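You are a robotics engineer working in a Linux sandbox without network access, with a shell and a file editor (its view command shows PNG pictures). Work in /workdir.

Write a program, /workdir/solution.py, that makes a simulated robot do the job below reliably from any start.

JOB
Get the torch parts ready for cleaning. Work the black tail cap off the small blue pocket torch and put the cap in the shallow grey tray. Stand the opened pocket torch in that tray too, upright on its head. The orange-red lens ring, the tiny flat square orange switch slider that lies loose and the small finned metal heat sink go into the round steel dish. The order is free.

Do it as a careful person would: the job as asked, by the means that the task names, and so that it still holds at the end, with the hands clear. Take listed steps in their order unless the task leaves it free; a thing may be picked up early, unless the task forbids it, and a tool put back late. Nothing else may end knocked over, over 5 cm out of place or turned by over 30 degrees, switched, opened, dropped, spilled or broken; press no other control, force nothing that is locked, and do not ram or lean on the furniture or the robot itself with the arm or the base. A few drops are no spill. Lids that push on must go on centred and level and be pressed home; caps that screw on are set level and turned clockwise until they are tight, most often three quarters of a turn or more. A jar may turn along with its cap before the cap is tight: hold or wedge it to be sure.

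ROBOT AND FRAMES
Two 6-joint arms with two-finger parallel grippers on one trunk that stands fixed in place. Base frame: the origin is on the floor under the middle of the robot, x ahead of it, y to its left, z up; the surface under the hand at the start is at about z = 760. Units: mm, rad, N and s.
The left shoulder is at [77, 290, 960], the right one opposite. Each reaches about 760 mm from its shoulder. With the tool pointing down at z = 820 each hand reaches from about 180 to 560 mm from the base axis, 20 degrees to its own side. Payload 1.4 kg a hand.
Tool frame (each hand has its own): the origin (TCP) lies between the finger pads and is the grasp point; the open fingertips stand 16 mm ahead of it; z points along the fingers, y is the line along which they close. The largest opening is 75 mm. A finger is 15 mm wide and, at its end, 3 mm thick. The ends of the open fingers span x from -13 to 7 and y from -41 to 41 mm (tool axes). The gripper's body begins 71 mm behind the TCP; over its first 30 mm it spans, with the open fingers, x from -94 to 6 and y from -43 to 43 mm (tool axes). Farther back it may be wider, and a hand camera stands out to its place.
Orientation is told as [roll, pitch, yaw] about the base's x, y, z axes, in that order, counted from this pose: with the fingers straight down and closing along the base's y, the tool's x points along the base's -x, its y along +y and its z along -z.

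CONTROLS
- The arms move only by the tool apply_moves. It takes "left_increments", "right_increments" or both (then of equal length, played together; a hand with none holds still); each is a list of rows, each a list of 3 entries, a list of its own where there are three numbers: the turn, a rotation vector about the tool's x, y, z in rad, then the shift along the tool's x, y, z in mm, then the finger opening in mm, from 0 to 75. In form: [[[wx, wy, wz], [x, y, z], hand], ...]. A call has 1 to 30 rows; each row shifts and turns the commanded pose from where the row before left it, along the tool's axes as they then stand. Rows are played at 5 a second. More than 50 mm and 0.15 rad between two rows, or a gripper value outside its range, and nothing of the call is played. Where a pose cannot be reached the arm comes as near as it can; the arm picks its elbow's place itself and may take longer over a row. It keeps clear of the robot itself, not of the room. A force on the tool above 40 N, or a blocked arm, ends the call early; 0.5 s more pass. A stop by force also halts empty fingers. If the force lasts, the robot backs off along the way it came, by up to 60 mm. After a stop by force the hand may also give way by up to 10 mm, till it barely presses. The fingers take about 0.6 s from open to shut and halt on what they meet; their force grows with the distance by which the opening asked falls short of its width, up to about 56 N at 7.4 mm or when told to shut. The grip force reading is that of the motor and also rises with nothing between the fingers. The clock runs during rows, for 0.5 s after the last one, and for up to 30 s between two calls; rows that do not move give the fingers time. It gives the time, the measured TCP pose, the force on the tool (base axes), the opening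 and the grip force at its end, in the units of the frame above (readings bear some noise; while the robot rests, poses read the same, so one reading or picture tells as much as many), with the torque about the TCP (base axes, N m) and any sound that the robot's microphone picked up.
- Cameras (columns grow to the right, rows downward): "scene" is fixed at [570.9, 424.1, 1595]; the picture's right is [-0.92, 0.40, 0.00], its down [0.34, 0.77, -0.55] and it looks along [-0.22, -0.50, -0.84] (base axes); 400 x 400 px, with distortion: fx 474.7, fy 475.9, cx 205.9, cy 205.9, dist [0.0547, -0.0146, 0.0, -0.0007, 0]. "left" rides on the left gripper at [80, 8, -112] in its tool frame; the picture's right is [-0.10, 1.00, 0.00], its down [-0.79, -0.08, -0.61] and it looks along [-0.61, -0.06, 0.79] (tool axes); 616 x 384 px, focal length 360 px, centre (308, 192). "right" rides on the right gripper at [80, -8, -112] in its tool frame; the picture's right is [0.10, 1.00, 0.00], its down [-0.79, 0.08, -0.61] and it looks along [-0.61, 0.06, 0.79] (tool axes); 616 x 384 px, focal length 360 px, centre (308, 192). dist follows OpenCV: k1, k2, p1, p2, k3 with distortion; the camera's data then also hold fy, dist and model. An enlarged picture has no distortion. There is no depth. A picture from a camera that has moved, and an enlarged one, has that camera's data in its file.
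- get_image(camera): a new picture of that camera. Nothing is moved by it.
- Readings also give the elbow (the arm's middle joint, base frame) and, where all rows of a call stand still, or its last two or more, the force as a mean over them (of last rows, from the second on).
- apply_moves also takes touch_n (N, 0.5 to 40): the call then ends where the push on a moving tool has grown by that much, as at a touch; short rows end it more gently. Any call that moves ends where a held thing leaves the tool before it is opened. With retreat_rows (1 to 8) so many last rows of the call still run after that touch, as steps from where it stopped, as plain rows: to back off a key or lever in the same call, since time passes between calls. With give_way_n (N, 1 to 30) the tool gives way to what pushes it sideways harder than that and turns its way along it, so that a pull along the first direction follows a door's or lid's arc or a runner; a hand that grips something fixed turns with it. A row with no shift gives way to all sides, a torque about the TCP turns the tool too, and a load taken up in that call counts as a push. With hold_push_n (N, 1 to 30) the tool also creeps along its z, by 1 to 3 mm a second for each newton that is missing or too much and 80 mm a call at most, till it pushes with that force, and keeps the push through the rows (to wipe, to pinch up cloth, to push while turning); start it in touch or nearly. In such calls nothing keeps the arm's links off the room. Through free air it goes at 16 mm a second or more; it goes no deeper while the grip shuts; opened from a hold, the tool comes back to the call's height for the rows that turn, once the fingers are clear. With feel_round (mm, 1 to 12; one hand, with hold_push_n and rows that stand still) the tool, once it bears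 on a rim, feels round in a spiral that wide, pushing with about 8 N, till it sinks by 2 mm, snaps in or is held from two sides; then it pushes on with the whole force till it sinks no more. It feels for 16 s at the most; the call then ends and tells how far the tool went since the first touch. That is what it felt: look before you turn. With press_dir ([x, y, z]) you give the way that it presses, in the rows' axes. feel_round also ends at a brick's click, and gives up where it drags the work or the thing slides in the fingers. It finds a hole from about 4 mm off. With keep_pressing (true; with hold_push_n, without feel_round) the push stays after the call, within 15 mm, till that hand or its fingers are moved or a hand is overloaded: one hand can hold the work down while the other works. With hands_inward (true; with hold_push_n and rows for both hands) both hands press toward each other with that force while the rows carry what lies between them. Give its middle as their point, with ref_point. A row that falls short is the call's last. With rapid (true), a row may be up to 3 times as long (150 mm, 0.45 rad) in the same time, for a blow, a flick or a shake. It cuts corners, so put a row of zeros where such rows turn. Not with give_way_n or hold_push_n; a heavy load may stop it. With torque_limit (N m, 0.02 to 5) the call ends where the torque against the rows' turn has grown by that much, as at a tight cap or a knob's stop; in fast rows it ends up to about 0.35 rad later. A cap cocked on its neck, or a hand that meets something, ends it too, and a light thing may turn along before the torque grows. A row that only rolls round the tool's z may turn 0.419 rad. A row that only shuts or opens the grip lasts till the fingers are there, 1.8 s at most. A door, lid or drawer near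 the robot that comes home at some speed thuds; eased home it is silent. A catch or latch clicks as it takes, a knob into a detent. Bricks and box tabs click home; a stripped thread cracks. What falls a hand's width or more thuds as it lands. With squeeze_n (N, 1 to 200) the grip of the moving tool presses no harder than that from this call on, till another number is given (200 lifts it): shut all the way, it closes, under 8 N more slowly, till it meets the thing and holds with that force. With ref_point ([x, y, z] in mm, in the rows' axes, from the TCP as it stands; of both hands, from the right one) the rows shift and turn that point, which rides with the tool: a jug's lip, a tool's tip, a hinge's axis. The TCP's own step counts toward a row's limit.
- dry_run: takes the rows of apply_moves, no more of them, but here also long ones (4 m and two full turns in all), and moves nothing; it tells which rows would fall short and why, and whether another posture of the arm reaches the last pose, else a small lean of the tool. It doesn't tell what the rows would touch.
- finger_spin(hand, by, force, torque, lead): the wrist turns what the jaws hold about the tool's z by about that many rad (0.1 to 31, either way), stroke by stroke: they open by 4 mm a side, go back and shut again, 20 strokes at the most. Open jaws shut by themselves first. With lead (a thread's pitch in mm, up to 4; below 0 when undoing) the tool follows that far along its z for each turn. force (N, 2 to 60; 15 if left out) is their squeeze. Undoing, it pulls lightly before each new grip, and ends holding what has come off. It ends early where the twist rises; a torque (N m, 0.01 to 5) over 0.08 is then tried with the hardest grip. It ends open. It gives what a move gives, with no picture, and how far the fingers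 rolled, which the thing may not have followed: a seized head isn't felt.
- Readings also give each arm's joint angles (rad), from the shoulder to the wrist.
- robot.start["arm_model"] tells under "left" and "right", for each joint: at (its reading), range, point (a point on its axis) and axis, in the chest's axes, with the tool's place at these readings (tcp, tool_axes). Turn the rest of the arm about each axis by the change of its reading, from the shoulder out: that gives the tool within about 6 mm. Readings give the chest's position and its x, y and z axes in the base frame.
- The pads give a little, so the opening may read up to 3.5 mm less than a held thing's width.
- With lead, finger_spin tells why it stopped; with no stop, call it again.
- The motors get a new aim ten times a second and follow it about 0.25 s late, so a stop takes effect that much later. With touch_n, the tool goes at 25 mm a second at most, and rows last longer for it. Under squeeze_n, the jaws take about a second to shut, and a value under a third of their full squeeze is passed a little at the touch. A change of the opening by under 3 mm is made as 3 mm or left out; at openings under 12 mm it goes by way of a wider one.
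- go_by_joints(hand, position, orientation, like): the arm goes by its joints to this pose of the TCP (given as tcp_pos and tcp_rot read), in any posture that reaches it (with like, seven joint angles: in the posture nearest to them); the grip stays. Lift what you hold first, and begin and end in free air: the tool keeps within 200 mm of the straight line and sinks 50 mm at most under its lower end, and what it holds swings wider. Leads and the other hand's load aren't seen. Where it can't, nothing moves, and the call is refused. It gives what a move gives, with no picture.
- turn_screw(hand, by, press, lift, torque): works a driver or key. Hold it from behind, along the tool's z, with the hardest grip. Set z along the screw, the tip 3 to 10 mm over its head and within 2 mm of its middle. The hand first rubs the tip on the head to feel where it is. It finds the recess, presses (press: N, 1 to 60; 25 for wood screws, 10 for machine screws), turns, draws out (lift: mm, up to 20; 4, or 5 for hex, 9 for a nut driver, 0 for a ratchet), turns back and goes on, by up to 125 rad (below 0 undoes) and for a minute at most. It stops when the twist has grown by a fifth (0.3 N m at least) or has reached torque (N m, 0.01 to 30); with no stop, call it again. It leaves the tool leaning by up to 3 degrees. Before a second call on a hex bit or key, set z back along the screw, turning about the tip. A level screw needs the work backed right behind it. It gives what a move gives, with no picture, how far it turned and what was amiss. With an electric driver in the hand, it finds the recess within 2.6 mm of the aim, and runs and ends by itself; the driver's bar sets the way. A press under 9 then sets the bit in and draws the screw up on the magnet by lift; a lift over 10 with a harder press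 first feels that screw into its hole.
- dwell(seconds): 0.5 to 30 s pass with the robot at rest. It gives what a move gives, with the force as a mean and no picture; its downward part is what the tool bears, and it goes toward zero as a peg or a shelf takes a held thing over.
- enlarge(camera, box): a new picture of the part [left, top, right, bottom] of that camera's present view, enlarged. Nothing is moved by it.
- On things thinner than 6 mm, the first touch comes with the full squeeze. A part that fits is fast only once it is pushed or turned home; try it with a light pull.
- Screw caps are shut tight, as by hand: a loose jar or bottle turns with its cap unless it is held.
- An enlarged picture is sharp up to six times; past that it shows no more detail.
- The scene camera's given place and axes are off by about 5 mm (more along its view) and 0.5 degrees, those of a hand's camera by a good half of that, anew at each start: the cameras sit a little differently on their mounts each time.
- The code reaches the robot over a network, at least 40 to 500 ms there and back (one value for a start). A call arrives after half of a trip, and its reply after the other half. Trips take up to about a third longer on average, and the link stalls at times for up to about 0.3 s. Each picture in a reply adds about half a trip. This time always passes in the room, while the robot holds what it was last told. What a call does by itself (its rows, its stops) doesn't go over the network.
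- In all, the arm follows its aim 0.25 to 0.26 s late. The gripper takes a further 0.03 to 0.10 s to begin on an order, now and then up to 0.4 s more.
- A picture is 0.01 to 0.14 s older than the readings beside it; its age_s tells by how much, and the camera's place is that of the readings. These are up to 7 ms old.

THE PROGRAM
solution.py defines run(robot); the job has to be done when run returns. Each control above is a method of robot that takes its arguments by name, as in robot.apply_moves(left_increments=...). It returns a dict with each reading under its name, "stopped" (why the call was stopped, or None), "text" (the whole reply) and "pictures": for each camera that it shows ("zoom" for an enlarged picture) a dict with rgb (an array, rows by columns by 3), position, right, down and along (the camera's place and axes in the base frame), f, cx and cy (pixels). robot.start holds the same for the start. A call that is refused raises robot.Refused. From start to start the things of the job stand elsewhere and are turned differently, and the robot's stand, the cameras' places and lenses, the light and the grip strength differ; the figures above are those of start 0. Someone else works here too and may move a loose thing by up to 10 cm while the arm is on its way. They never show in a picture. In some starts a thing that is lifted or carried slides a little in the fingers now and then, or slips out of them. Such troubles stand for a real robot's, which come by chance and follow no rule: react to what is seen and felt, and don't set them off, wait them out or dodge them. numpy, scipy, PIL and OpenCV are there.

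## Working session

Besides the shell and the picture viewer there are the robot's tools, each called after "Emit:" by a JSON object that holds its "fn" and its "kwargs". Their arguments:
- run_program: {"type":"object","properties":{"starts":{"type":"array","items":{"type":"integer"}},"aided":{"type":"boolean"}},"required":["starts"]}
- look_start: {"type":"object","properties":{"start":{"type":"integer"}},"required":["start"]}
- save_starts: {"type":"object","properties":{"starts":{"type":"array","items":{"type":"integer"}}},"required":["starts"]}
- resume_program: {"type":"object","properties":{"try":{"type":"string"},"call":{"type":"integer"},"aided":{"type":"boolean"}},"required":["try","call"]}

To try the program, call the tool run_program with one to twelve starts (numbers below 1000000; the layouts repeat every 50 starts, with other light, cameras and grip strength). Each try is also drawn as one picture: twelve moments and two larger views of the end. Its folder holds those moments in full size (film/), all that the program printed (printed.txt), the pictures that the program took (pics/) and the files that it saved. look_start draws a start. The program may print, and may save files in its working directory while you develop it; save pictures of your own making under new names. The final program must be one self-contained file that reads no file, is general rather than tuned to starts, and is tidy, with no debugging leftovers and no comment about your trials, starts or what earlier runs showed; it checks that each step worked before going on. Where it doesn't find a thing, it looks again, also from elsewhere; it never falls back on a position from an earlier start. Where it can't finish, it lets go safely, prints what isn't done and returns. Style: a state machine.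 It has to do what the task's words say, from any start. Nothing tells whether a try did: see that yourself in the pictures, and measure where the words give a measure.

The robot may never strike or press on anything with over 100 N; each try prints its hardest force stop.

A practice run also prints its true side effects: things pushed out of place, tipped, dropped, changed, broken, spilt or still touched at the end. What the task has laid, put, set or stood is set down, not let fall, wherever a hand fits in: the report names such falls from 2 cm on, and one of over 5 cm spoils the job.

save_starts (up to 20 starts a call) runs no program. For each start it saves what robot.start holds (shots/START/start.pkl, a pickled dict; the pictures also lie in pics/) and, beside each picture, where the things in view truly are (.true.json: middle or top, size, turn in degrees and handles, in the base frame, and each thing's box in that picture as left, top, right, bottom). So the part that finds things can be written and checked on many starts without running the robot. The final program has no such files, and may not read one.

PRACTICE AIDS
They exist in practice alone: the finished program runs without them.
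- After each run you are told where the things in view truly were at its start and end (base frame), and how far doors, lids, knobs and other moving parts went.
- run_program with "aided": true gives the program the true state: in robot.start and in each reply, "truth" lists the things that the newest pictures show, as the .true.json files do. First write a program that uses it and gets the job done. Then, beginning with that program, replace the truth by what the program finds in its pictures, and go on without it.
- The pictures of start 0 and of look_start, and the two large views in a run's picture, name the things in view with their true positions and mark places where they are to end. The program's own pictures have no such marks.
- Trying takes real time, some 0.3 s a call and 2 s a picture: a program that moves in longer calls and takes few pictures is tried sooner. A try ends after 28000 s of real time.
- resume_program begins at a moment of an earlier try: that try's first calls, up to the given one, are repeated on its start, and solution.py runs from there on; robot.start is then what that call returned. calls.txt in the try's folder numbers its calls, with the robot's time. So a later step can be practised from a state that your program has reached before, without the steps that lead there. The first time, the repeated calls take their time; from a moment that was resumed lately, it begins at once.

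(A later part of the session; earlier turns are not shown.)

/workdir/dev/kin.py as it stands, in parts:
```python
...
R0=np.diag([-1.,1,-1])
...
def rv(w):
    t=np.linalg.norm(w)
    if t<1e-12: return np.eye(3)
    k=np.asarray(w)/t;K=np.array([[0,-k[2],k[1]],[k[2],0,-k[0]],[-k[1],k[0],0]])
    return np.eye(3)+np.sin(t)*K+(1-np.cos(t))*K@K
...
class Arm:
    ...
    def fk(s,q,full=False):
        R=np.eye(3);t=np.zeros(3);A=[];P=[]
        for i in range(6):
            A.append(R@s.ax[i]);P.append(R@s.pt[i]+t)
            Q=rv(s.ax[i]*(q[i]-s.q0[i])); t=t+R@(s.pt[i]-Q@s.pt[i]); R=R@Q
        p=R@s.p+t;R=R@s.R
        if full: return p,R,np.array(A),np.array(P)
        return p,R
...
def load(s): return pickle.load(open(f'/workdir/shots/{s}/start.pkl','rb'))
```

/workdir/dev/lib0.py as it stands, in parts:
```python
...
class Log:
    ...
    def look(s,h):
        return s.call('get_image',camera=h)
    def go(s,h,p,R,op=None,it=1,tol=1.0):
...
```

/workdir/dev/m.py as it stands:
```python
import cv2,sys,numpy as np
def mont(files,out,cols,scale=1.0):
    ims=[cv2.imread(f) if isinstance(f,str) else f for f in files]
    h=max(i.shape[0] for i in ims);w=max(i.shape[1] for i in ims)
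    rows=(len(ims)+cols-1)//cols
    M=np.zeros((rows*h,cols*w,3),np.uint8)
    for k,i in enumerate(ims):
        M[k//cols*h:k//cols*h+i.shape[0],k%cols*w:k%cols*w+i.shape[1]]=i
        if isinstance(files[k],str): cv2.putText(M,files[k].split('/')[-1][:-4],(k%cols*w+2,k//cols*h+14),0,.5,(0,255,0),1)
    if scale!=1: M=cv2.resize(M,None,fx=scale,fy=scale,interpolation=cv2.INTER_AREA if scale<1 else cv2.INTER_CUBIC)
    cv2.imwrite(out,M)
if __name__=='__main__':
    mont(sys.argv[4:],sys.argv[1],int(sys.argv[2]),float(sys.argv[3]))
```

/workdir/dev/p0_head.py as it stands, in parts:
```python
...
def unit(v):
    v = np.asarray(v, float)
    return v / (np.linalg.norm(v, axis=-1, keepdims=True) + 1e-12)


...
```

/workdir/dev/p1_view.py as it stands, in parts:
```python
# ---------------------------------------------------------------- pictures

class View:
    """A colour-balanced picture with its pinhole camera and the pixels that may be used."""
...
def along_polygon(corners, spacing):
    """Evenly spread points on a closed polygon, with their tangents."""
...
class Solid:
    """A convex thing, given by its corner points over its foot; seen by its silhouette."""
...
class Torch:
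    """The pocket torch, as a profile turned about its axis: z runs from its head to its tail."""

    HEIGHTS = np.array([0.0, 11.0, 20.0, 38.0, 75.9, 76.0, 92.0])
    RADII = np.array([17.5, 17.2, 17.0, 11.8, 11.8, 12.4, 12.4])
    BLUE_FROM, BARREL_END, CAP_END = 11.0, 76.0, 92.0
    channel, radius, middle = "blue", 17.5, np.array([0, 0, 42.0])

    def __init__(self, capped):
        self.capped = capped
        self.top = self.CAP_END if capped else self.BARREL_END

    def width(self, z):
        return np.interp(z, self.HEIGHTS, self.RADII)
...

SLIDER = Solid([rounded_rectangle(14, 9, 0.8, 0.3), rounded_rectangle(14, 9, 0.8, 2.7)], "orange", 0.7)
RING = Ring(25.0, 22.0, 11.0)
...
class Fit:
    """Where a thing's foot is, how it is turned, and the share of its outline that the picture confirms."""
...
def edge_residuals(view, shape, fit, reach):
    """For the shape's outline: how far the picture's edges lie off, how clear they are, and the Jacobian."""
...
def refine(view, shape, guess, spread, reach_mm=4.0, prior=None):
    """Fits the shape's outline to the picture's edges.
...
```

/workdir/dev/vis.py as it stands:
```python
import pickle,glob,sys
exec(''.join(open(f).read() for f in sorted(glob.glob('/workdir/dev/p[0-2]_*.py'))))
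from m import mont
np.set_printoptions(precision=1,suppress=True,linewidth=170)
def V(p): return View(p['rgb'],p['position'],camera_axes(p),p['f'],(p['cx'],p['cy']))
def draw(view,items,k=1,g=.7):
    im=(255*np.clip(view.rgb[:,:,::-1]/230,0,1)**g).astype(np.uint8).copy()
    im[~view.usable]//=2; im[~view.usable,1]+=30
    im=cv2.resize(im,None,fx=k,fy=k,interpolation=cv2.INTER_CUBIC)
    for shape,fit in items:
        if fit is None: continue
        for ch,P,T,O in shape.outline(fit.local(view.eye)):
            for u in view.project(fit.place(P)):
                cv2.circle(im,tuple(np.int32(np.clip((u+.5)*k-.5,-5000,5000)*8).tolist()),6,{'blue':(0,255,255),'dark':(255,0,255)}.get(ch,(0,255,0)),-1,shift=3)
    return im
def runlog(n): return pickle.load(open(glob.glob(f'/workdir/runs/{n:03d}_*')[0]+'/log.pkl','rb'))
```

View /workdir/dev/a.png

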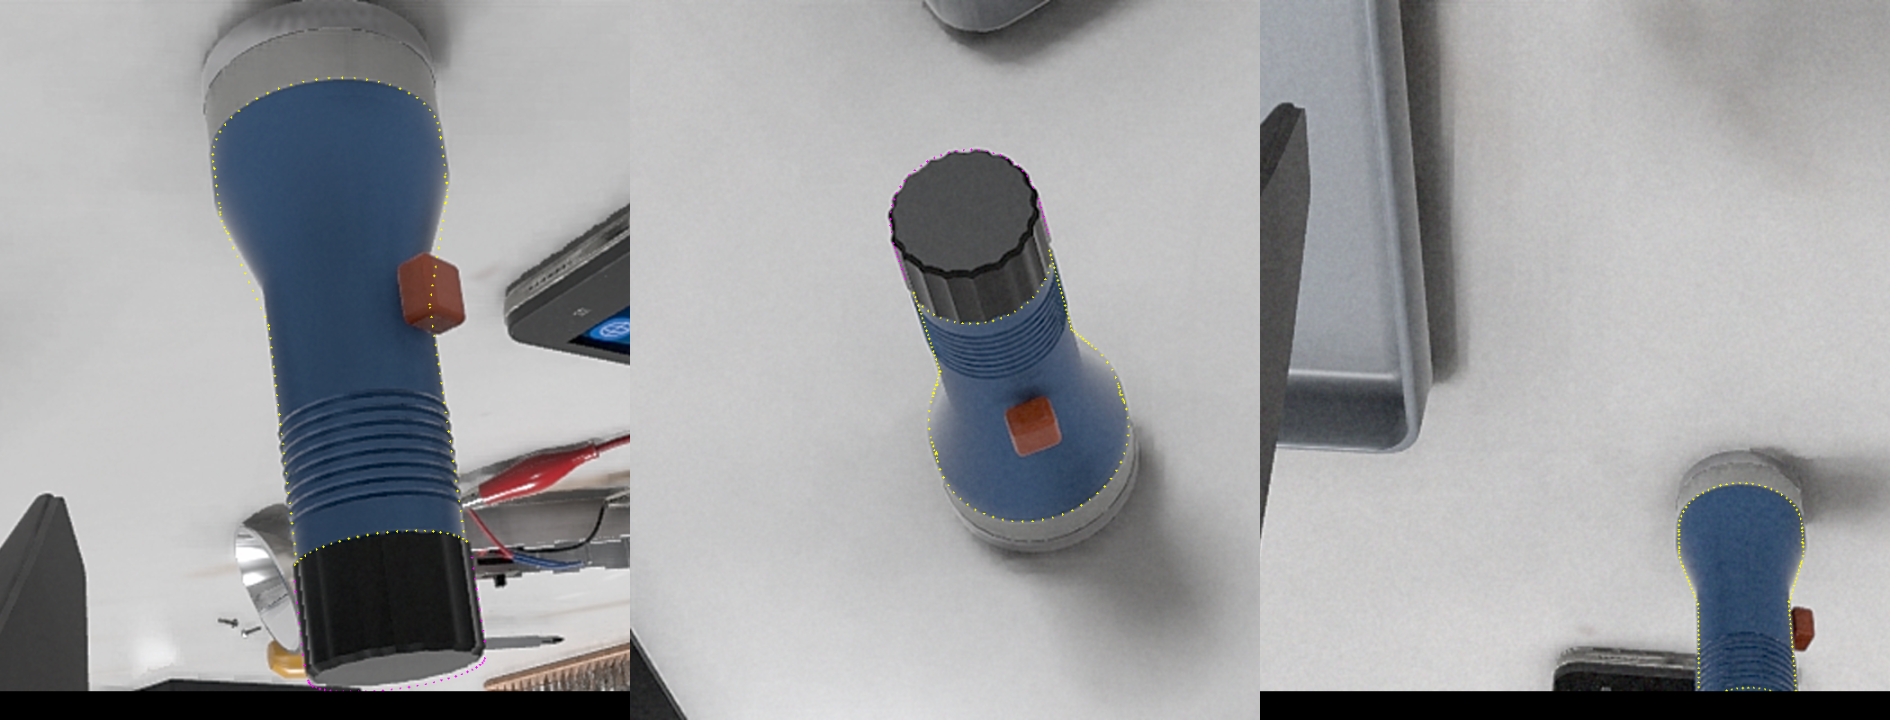

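```bash
cd /workdir/dev; cat > t.py <<'E'
from vis import *
import time
vs=[V(runlog(5)[-1][2]['pictures']['zoom']),V(runlog(3)[1][2]['pictures']['zoom']),V(runlog(5)[-2][2]['pictures']['left'])]
P=[r['pictures']['left'] for n,k,r in runlog(4) if n=='get_image' and k['camera']=='left']
vs+=[V(P[i]) for i in (4,6,10,11)]
def setp(x):
    Torch.HEIGHTS=np.array([0,x[0],x[1],x[2],75.9,76,92]);Torch.RADII=np.array([17.5,x[3],x[4],x[5],x[6],x[7],x[7]]);Torch.BLUE_FROM=x[0]
x=np.array([10,19,36,17,17,11.8,11.8,12.4]);setp(x)
fs=[]
for i,v in enumerate(vs):
    best=None
    for dx in (-10,0,10):
      for dy in (-12,0,12):
        g=Fit([549+dx,-33+dy,760],np.eye(3)); f=refine(v,CAPPED_TORCH,g,[30,30,10,.06,.06,.01],6)
        if best is None or f.support>best.support: best=f
    fs.append(best)
S=[[30,30,20,.1,.1,.01]]*len(vs); S[1]=[30,30,2,.01,.01,.01]
pri=[Fit([549,-33,760],np.eye(3))]*len(vs)
def cost(x):
    setp(x);c=0;o=[]
    for v,f,s,p in zip(vs,fs,S,pri):
        f=refine(v,CAPPED_TORCH,f,s,1,p);o.append(f);off,st,sh,_=edge_residuals(v,CAPPED_TORCH,f,4)
        c+=(st*np.log1p((off/.7)**2)).sum()/st.sum()*(3 if v is vs[0] or v is vs[1] else 1)
    return c,o
c,fs=cost(x)
for rnd in range(4):
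  for i in range(8):
    d=[.6,1,1,.2,.2,.15,.15,.15][i]*(1 if rnd<3 else .5)
    for sg in (1,-1):
        y=x.copy();y[i]+=sg*d;c2,f2=cost(y)
        if c2<c: c,x,fs=c2,y,f2;break
  print(c,x.round(2).tolist(),flush=True)
for f in fs: print(f.p,np.degrees(f.axis),f.support)
setp(x);mont([draw(v,[(CAPPED_TORCH,f)],2)[:,(200 if v is not vs[1] else 0):][:,:700] for v,f in list(zip(vs,fs))[:2]],'a.png',2,.8)
E
time python3 t.py
```

```text
6.346440693378459 [10.6, 18.0, 35.0, 17.0, 17.0, 11.8, 11.8, 12.25]
5.511004400734649 [11.2, 18.0, 34.0, 17.0, 17.0, 11.8, 11.8, 12.25]
4.192153706919474 [11.8, 19.0, 33.0, 17.2, 17.2, 11.8, 11.95, 12.25]
3.742927072598598 [12.1, 18.5, 32.5, 17.2, 17.3, 11.8, 12.02, 12.32]
[546.9 -39.2 758.1] [ 1.9  3.6 57.2] 0.9
[546.  -33.6 757.2] [-0.1  0.4 57.3] 0.8
[547.9 -40.2 756.3] [ 4.   2.  57.1] 0.8816568047337278
[561.1 -22.8 748. ] [ 3.5 -1.5 57.2] 0.805
[558.7 -25.4 748.6] [ 3.5 -1.4 57.2] 0.8208955223880597
[554.5 -37.1 753.4] [ 4.5  0.5 57.1] 0.835
[546.8 -41.7 757.4] [ 3.5  1.1 57.2] 0.8693181818181818
real	0m16.454s
user	0m16.464s
sys	0m0.136s
```

View /workdir/dev/a.png

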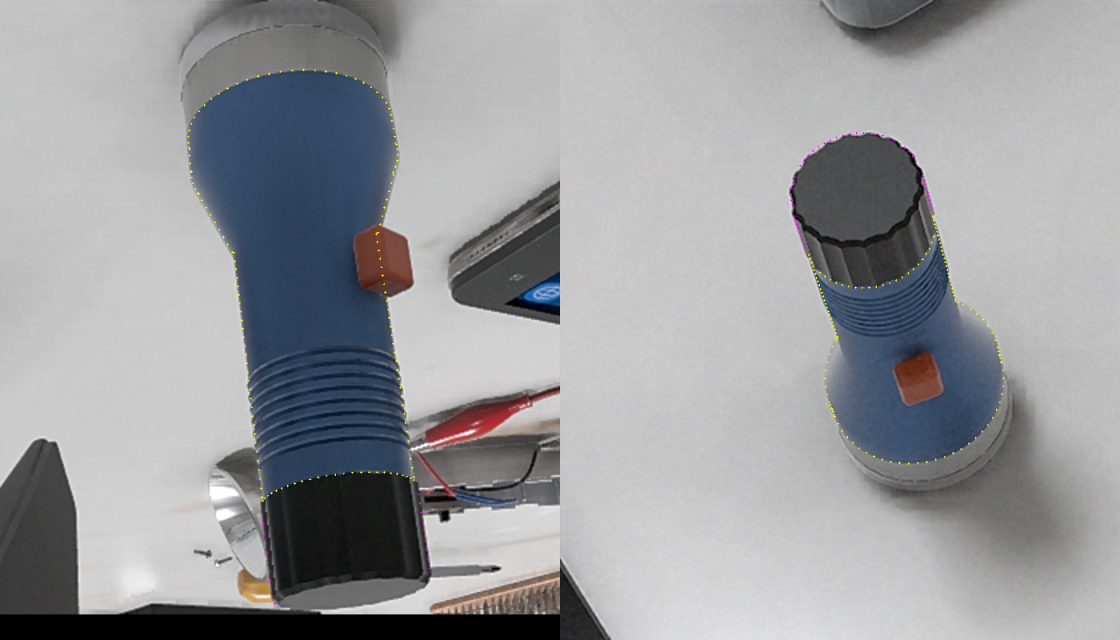

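```bash
cd /workdir/dev; python3 - <<'E'
s=open('p1_view.py').read()
s=s.replace("[0.0, 11.0, 20.0, 38.0, 75.9, 76.0, 92.0]","[0.0, 12.0, 18.5, 32.0, 75.9, 76.0, 92.0]").replace("[17.5, 17.2, 17.0, 11.8, 11.8, 12.4, 12.4]","[17.5, 17.2, 17.2, 11.8, 12.0, 12.35, 12.35]").replace("= 11.0, 76.0, 92.0","= 12.0, 76.0, 92.0")
s=s.replace('''SLIDER = Solid(''','''class Fingertips:
    """The ends of both fingers, in the tool frame, at a given opening."""

    END, CORNER = 16.0, 5.0
    EDGE = np.array([[CORNER, 5.5, 4.0], [CORNER, 2.8, END - 0.6], [CORNER, 2.0, END], [CORNER, 0, END - 0.3],
                     [CORNER - 11, 0, END - 0.3]])

    def __init__(self, opening):
        self.opening = opening

    def outline(self, eye):
        points, tangents = along_polygon(self.EDGE, 0.4)
        keep = np.abs(tangents @ unit(self.EDGE[0] - self.EDGE[-1])) < 0.999
        points, tangents = points[keep], tangents[keep]
        outward = points - self.EDGE.mean(axis=0)
        return [("dark", (points + [0, self.opening / 2, 0]) * side, tangents * side, outward * side)
                for side in ([1, 1, 1], [1, -1, 1])]


SLIDER = Solid(''')
open('p1_view.py','w').write(s)
E
cat > t.py <<'E'
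from vis import *
from kin import load
def toolview(p,h):
    sg=1 if h=='left' else -1
    ax=Rotation.from_matrix(np.array([[-.098*sg,.995,0],[-.787,-.0775*sg,-.612],[-.609,-.06*sg,.791]]).T).as_matrix()
    return View(p['rgb'],[80,8*sg,-112],ax,p['f'],(p['cx'],p['cy']))
ims=[];A=[]
for s in range(30):
  for h in ('left','right'):
    st=load(s);v=toolview(st['pictures'][h],h);F=Fingertips(st[h+'_opening'])
    best=None
    for dx in(-4,0,4):
      for dy in (-4,0,4):
        f=refine(v,F,Fit([dx,dy,0],np.eye(3)),[5,5,5,.005,.005,.005],4,Fit([0,0,0],np.eye(3)))
        if best is None or f.support>best.support: best=f
    f=best;A.append(np.r_[f.p,f.support])
    if s<4: ims.append(draw(v,[(F,f)],3)[330:600,520:1350])
A=np.array(A);print(A[:,3].round(2).tolist());ok=A[:,3]>.8;print(np.median(A[ok],0),A[ok].std(0),A[ok].mean(0),ok.sum())
v=toolview(runlog(5)[14][2]['pictures']['zoom'],'left');F=Fingertips(25);f=refine(v,F,Fit(A[0,:3],np.eye(3)),[5,5,5,.005,.005,.005],2);print(A[0],f.p,f.support)
mont(ims[:4]+[draw(v,[(F,f)])[130:]],'a.png',2)
E
time python3 t.py
```

```text
[1.0, 1.0, 1.0, 0.98, 1.0, 0.85, 1.0, 1.0, 1.0, 1.0, 1.0, 1.0, 1.0, 0.91, 1.0, 1.0, 1.0, 0.92, 1.0, 1.0, 0.84, 1.0, 1.0, 0.94, 1.0, 1.0, 1.0, 0.93, 0.9, 0.94, 0.98, 0.94, 0.95, 1.0, 0.98, 0.9, 1.0, 1.0, 1.0, 0.95, 1.0, 0.94, 1.0, 0.95, 1.0, 0.94, 1.0, 0.99, 1.0, 0.95, 1.0, 0.95, 1.0, 1.0, 1.0, 1.0, 1.0, 0.95, 0.96, 1.0]
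[-0.2 -0.1 -1.1  1. ] [2.4 1.5 2.9 0. ] [-0.   0.1 -1.1  1. ] 60
[-0.9 -1.   1.   1. ] [-0.3 -1.1  0.6] 0.90625
real	0m6.300s
user	0m5.742s
sys	0m0.267s
```

View /workdir/dev/a.png

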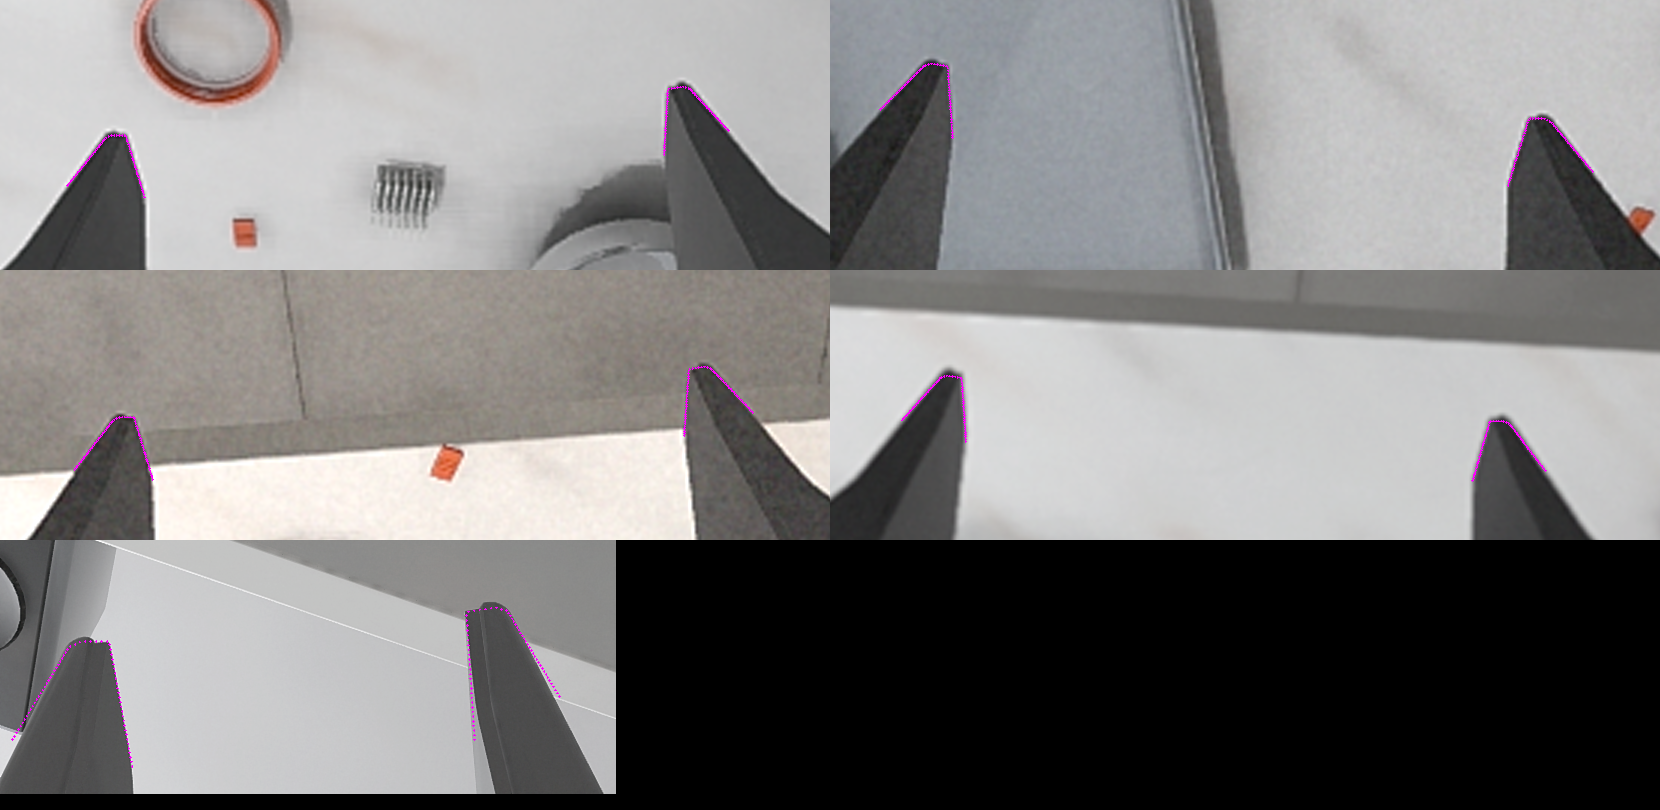

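```bash
cd /workdir/dev; python3 - <<'E'
s=open('p1_view.py').read()
s=s.replace("""[[CORNER, 5.5, 4.0], [CORNER, 2.8, END - 0.6], [CORNER, 2.0, END], [CORNER, 0, END - 0.3],
                     [CORNER - 11, 0, END - 0.3]]""","""[[CORNER, 5.0, 4.0], [CORNER, 2.9, END - 0.8], [CORNER, 1.8, END], [CORNER, 0, END - 0.8],
                     [CORNER - 11, 0, END - 0.8]]""")
open('p1_view.py','w').write(s)
E
cat > t.py <<'E'
from kin import *
np.set_printoptions(precision=2,suppress=True,linewidth=170)
st=load(0);A={h:Arm(st,h) for h in('left','right')}
def ik(h,p,R):
    az=np.arctan2(p[1]-(300 if h=='left' else -300),p[0]-60)*(-1 if h=='left' else 1)
    q,e,m=A[h].ik(p,R,[az,.7,1.4,.5,1.57,0]); return q,(m.min() if e<.5 else -9)
for H in ([450,0,850],[450,-50,850],[480,0,850],[480,-50,850]):
 H=np.array(H,float)
 for az in (30,50,70,90):
  for lam in (25,35,45):
    zt=np.array([np.sin(np.radians(lam))*np.cos(np.radians(az)),np.sin(np.radians(lam))*np.sin(np.radians(az)),-np.cos(np.radians(lam))]);u=-zt
    Rt=rv([0,0,np.radians(az)])@rv([0,-np.radians(lam),0])@R0
    ok=[r for r in range(-170,171,10) if ik('right',H+u*94,Rt@rv([0,0,np.radians(r)]))[1]>.1]
    o=[]
    for ph in (0,20,40,60,80):
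        Rh=rv(u*np.radians(ph))@np.array([zt,-Rt[:,1],Rt[:,0]]).T
        q,m=ik('left',H+u*5-Rh[:,2]*4,Rh); o.append('%d:%.2f/%d'%(ph,m,(H+u*5+Rh@[80,8,-116])[2]))
    print(H,az,lam,(ok[0],ok[-1]) if ok else None,o)
E
python3 t.py
```

```text
[450.   0. 850.] 30 25 (-120, 100) ['0:-9.00/831', '20:-9.00/829', '40:0.30/821', '60:0.43/809', '80:0.13/793']
[450.   0. 850.] 30 35 (-120, 100) ['0:-9.00/855', '20:-0.13/852', '40:0.38/842', '60:0.53/825', '80:0.15/804']
[450.   0. 850.] 30 45 (-120, 100) ['0:-9.00/878', '20:-0.01/875', '40:0.36/863', '60:0.63/842', '80:0.16/816']
[450.   0. 850.] 50 25 (-100, 130) ['0:-9.00/831', '20:0.38/829', '40:0.51/821', '60:0.46/809', '80:0.03/793']
[450.   0. 850.] 50 35 (-100, 130) ['0:-9.00/855', '20:0.51/852', '40:0.66/842', '60:0.59/825', '80:0.06/804']
[450.   0. 850.] 50 45 (-100, 130) ['0:-0.11/878', '20:0.53/875', '40:0.82/863', '60:0.68/842', '80:0.08/816']
[450.   0. 850.] 70 25 (-70, 150) ['0:0.40/831', '20:0.56/829', '40:0.74/821', '60:0.33/809', '80:0.06/793']
[450.   0. 850.] 70 35 (-70, 150) ['0:0.58/855', '20:0.72/852', '40:0.84/842', '60:0.48/825', '80:0.11/804']
[450.   0. 850.] 70 45 (-70, 150) ['0:0.56/878', '20:0.90/875', '40:0.90/863', '60:0.61/842', '80:0.15/816']
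[450.   0. 850.] 90 25 (-50, 170) ['0:0.55/831', '20:0.88/829', '40:0.60/821', '60:0.36/809', '80:0.20/793']
[450.   0. 850.] 90 35 (-50, 170) ['0:0.71/855', '20:0.98/852', '40:0.79/842', '60:0.54/825', '80:0.27/804']
[450.   0. 850.] 90 45 (-50, 170) ['0:0.87/878', '20:1.11/875', '40:0.88/863', '60:0.71/842', '80:0.34/816']
[450. -50. 850.] 30 25 (-120, 110) ['0:-9.00/831', '20:-9.00/829', '40:0.33/821', '60:0.53/809', '80:0.19/793']
[450. -50. 850.] 30 35 (-120, 110) ['0:-9.00/855', '20:-0.17/852', '40:0.48/842', '60:0.62/825', '80:0.21/804']
[450. -50. 850.] 30 45 (-120, 110) ['0:-9.00/878', '20:0.12/875', '40:0.52/863', '60:0.73/842', '80:0.23/816']
[450. -50. 850.] 50 25 (-90, 130) ['0:-9.00/831', '20:0.40/829', '40:0.60/821', '60:0.50/809', '80:0.12/793']
[450. -50. 850.] 50 35 (-90, 130) ['0:-9.00/855', '20:0.58/852', '40:0.74/842', '60:0.62/825', '80:0.16/804']
[450. -50. 850.] 50 45 (-90, 130) ['0:-9.00/878', '20:0.65/875', '40:0.89/863', '60:0.72/842', '80:0.19/816']
[450. -50. 850.] 70 25 (-70, 160) ['0:0.42/831', '20:0.63/829', '40:0.76/821', '60:0.41/809', '80:0.17/793']
[450. -50. 850.] 70 35 (-70, 160) ['0:0.60/855', '20:0.79/852', '40:0.97/842', '60:0.56/825', '80:0.23/804']
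[450. -50. 850.] 70 45 (-70, 160) ['0:0.57/878', '20:0.95/875', '40:1.04/863', '60:0.69/842', '80:0.27/816']
[450. -50. 850.] 90 25 (-40, 170) ['0:0.62/831', '20:0.95/829', '40:0.66/821', '60:0.47/809', '80:0.33/793']
[450. -50. 850.] 90 35 (-170, 170) ['0:0.76/855', '20:1.11/852', '40:0.91/842', '60:0.65/825', '80:0.41/804']
[450. -50. 850.] 90 45 (-170, 170) ['0:0.91/878', '20:1.23/875', '40:1.05/863', '60:0.82/842', '80:0.48/816']
[480.   0. 850.] 30 25 (-120, 110) ['0:-9.00/831', '20:-9.00/829', '40:0.30/821', '60:0.41/809', '80:0.22/793']
[480.   0. 850.] 30 35 (-120, 110) ['0:-9.00/855', '20:-9.00/852', '40:0.32/842', '60:0.50/825', '80:0.24/804']
[480.   0. 850.] 30 45 (-120, 110) ['0:-9.00/878', '20:-0.05/875', '40:0.32/863', '60:0.61/842', '80:0.25/816']
[480.   0. 850.] 50 25 (-100, 130) ['0:-9.00/831', '20:0.38/829', '40:0.49/821', '60:0.54/809', '80:0.11/793']
[480.   0. 850.] 50 35 (-100, 130) ['0:-9.00/855', '20:0.46/852', '40:0.64/842', '60:0.66/825', '80:0.14/804']
[480.   0. 850.] 50 45 (-100, 130) ['0:-9.00/878', '20:0.48/875', '40:0.79/863', '60:0.75/842', '80:0.16/816']
[480.   0. 850.] 70 25 (-70, 150) ['0:0.40/831', '20:0.54/829', '40:0.82/821', '60:0.40/809', '80:0.12/793']
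[480.   0. 850.] 70 35 (-70, 150) ['0:0.44/855', '20:0.70/852', '40:0.97/842', '60:0.54/825', '80:0.17/804']
[480.   0. 850.] 70 45 (-70, 150) ['0:0.41/878', '20:0.88/875', '40:1.02/863', '60:0.66/842', '80:0.21/816']
[480.   0. 850.] 90 25 (-50, 170) ['0:0.53/831', '20:0.87/829', '40:0.66/821', '60:0.42/809', '80:0.25/793']
[480.   0. 850.] 90 35 (-50, 170) ['0:0.69/855', '20:1.00/852', '40:0.89/842', '60:0.58/825', '80:0.32/804']
[480.   0. 850.] 90 45 (-40, 170) ['0:0.85/878', '20:1.14/875', '40:0.99/863', '60:0.74/842', '80:0.38/816']
[480. -50. 850.] 30 25 (-110, 110) ['0:-9.00/831', '20:-9.00/829', '40:0.32/821', '60:0.50/809', '80:0.27/793']
[480. -50. 850.] 30 35 (-110, 110) ['0:-9.00/855', '20:-9.00/852', '40:0.46/842', '60:0.59/825', '80:0.30/804']
[480. -50. 850.] 30 45 (-110, 110) ['0:-9.00/878', '20:-9.00/875', '40:0.47/863', '60:0.70/842', '80:0.31/816']
[480. -50. 850.] 50 25 (-90, 140) ['0:-9.00/831', '20:0.39/829', '40:0.58/821', '60:0.57/809', '80:0.20/793']
[480. -50. 850.] 50 35 (-90, 140) ['0:-9.00/855', '20:0.57/852', '40:0.71/842', '60:0.69/825', '80:0.23/804']
[480. -50. 850.] 50 45 (-90, 140) ['0:-9.00/878', '20:0.61/875', '40:0.86/863', '60:0.79/842', '80:0.25/816']
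[480. -50. 850.] 70 25 (-70, 160) ['0:0.41/831', '20:0.61/829', '40:0.83/821', '60:0.47/809', '80:0.23/793']
[480. -50. 850.] 70 35 (-70, 160) ['0:0.49/855', '20:0.76/852', '40:1.04/842', '60:0.61/825', '80:0.28/804']
[480. -50. 850.] 70 45 (-60, 160) ['0:0.38/878', '20:0.93/875', '40:1.16/863', '60:0.74/842', '80:0.33/816']
[480. -50. 850.] 90 25 (-40, 170) ['0:0.60/831', '20:0.96/829', '40:0.72/821', '60:0.52/809', '80:0.37/793']
[480. -50. 850.] 90 35 (-170, 170) ['0:0.74/855', '20:1.08/852', '40:0.96/842', '60:0.69/825', '80:0.45/804']
[480. -50. 850.] 90 45 (-170, 170) ['0:0.89/878', '20:1.20/875', '40:1.16/863', '60:0.85/842', '80:0.52/816']
```

```bash
cd /workdir/dev; cat > t.py <<'E'
from kin import *
import glob
np.set_printoptions(precision=0,suppress=True,linewidth=170)
for run in (4,):
  log=pickle.load(open(glob.glob(f'/workdir/runs/{run:03d}_*')[0]+'/log.pkl','rb'))
  st=log[0][2];h='left';A=Arm(st,h)
  q=A.q0.copy();p,R=A.fk(q)
  for i,(n,k,r) in enumerate(log):
    if n=='apply_moves' and h+'_increments' in k:
        for w,d,_ in k[h+'_increments']: p=p+R@d;R=R@rv(w)
        q1=np.array(r[h+'_joint angles'])[J]; qc,e,m=A.ik(p,R,q1)
        if i<29: print(i,'dq',1000*(q1-q),'lag',1000*(qc-q1),'mm',p-r[h+'_tcp_pos'],r[h+'_force'])
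        q=q1
E
python3 t.py
```

```text
4 dq [ -28.  285. -232.  -49.    7. -515.] lag [-3.  7. -6. -4.  0. -7.] mm [ 2.  1. -2.] [-2.4, 1.1, -1.0]
5 dq [ -3.   7.  -1.  -2.  -2. -12.] lag [-4.  7. -8. -7.  2. -2.] mm [ 4.  0. -1.] [-5.6, 1.9, -1.6]
6 dq [-2.  0. -6. -4.  0.  2.] lag [-3.  9. -7. -3.  4.  1.] mm [ 3. -0. -2.] [-4.5, 1.4, -1.8]
8 dq [  -2.   18.  156. -185.    0.    1.] lag [ 1.  9.  9. -7.  6.  3.] mm [-1.  1. -6.] [0.0, 0.1, 1.9]
9 dq [ 2.  0. 26. -7.  4.  0.] lag [ 2. 11.  0. -1.  4.  7.] mm [-1. -0. -4.] [0.3, -0.8, 1.6]
10 dq [2. 2. 0. 0. 0. 0.] lag [ 2. 11. -8.  3.  2. 10.] mm [ 1. -1. -2.] [-3.6, 2.5, -0.4]
12 dq [ 113.   90. -154.   58.   -2. -700.] lag [ 3.  8. -2.  1.  2. -3.] mm [-1. -1. -2.] [-4.2, 3.3, -0.3]
13 dq [ 2.  0.  6. -3.  0. -8.] lag [ 5. -2.  6. -3.  2. -6.] mm [-1. -1. -1.] [3.5, -1.6, 0.7]
14 dq [ 0. -1. 12. -4.  0.  0.] lag [  5. -10.   2.  -1.   2.  -7.] mm [-0. -1.  3.] [3.9, -2.1, 0.6]
16 dq [-65.  31. -91.  38.   0. 698.] lag [-3.  6. -1. -1.  0.  6.] mm [ 1.  1. -2.] [-3.4, 1.1, 0.1]
17 dq [-7.  7.  0. -5.  0. 10.] lag [-4. 12.  0.  0.  1.  7.] mm [-0.  1. -5.] [-0.6, 0.2, 1.3]
18 dq [-1.  9.  0.  2.  0.  0.] lag [-3. 12. -2.  4.  0. 10.] mm [-1.  1. -4.] [-0.6, -0.2, 1.6]
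20 dq [-70. -28.  80. -30.   0. 723.] lag [ -4. -15.   5.  -0.   1.   1.] mm [0. 1. 4.] [4.3, -1.4, 0.2]
21 dq [ -2. -26.   6.  -5.   2.  -5.] lag [ -4. -15.   4.   2.  -2.  -2.] mm [-0.  2.  5.] [4.1, -2.8, 0.9]
23 dq [  66.   29.  -77.   30.   -2. -716.] lag [ 3.  7. -3.  7. -1. -1.] mm [-2. -1. -2.] [0.9, 0.1, 1.0]
24 dq [ 7. 19. -2.  5.  0. -2.] lag [ 4.  9. -7.  6. -1.  0.] mm [-1. -1. -2.] [-6.0, 3.8, -1.6]
25 dq [ 0.  6. -5.  2.  0.  2.] lag [  4.   8. -10.   5.  -1.  -2.] mm [-0. -1. -1.] [-3.8, 2.9, -1.0]
27 dq [  112.  -157.   269.  -100.    -4. -1459.] lag [  1. -11.  -3.   3.   3.  -4.] mm [ 0. -1.  4.] [4.5, -3.3, 0.1]
28 dq [  0. -18.   3.  -3.   4.  -2.] lag [  1. -11.   1.   1.   1.  -2.] mm [ 1. -0.  4.] [3.3, -2.1, 0.5]
```

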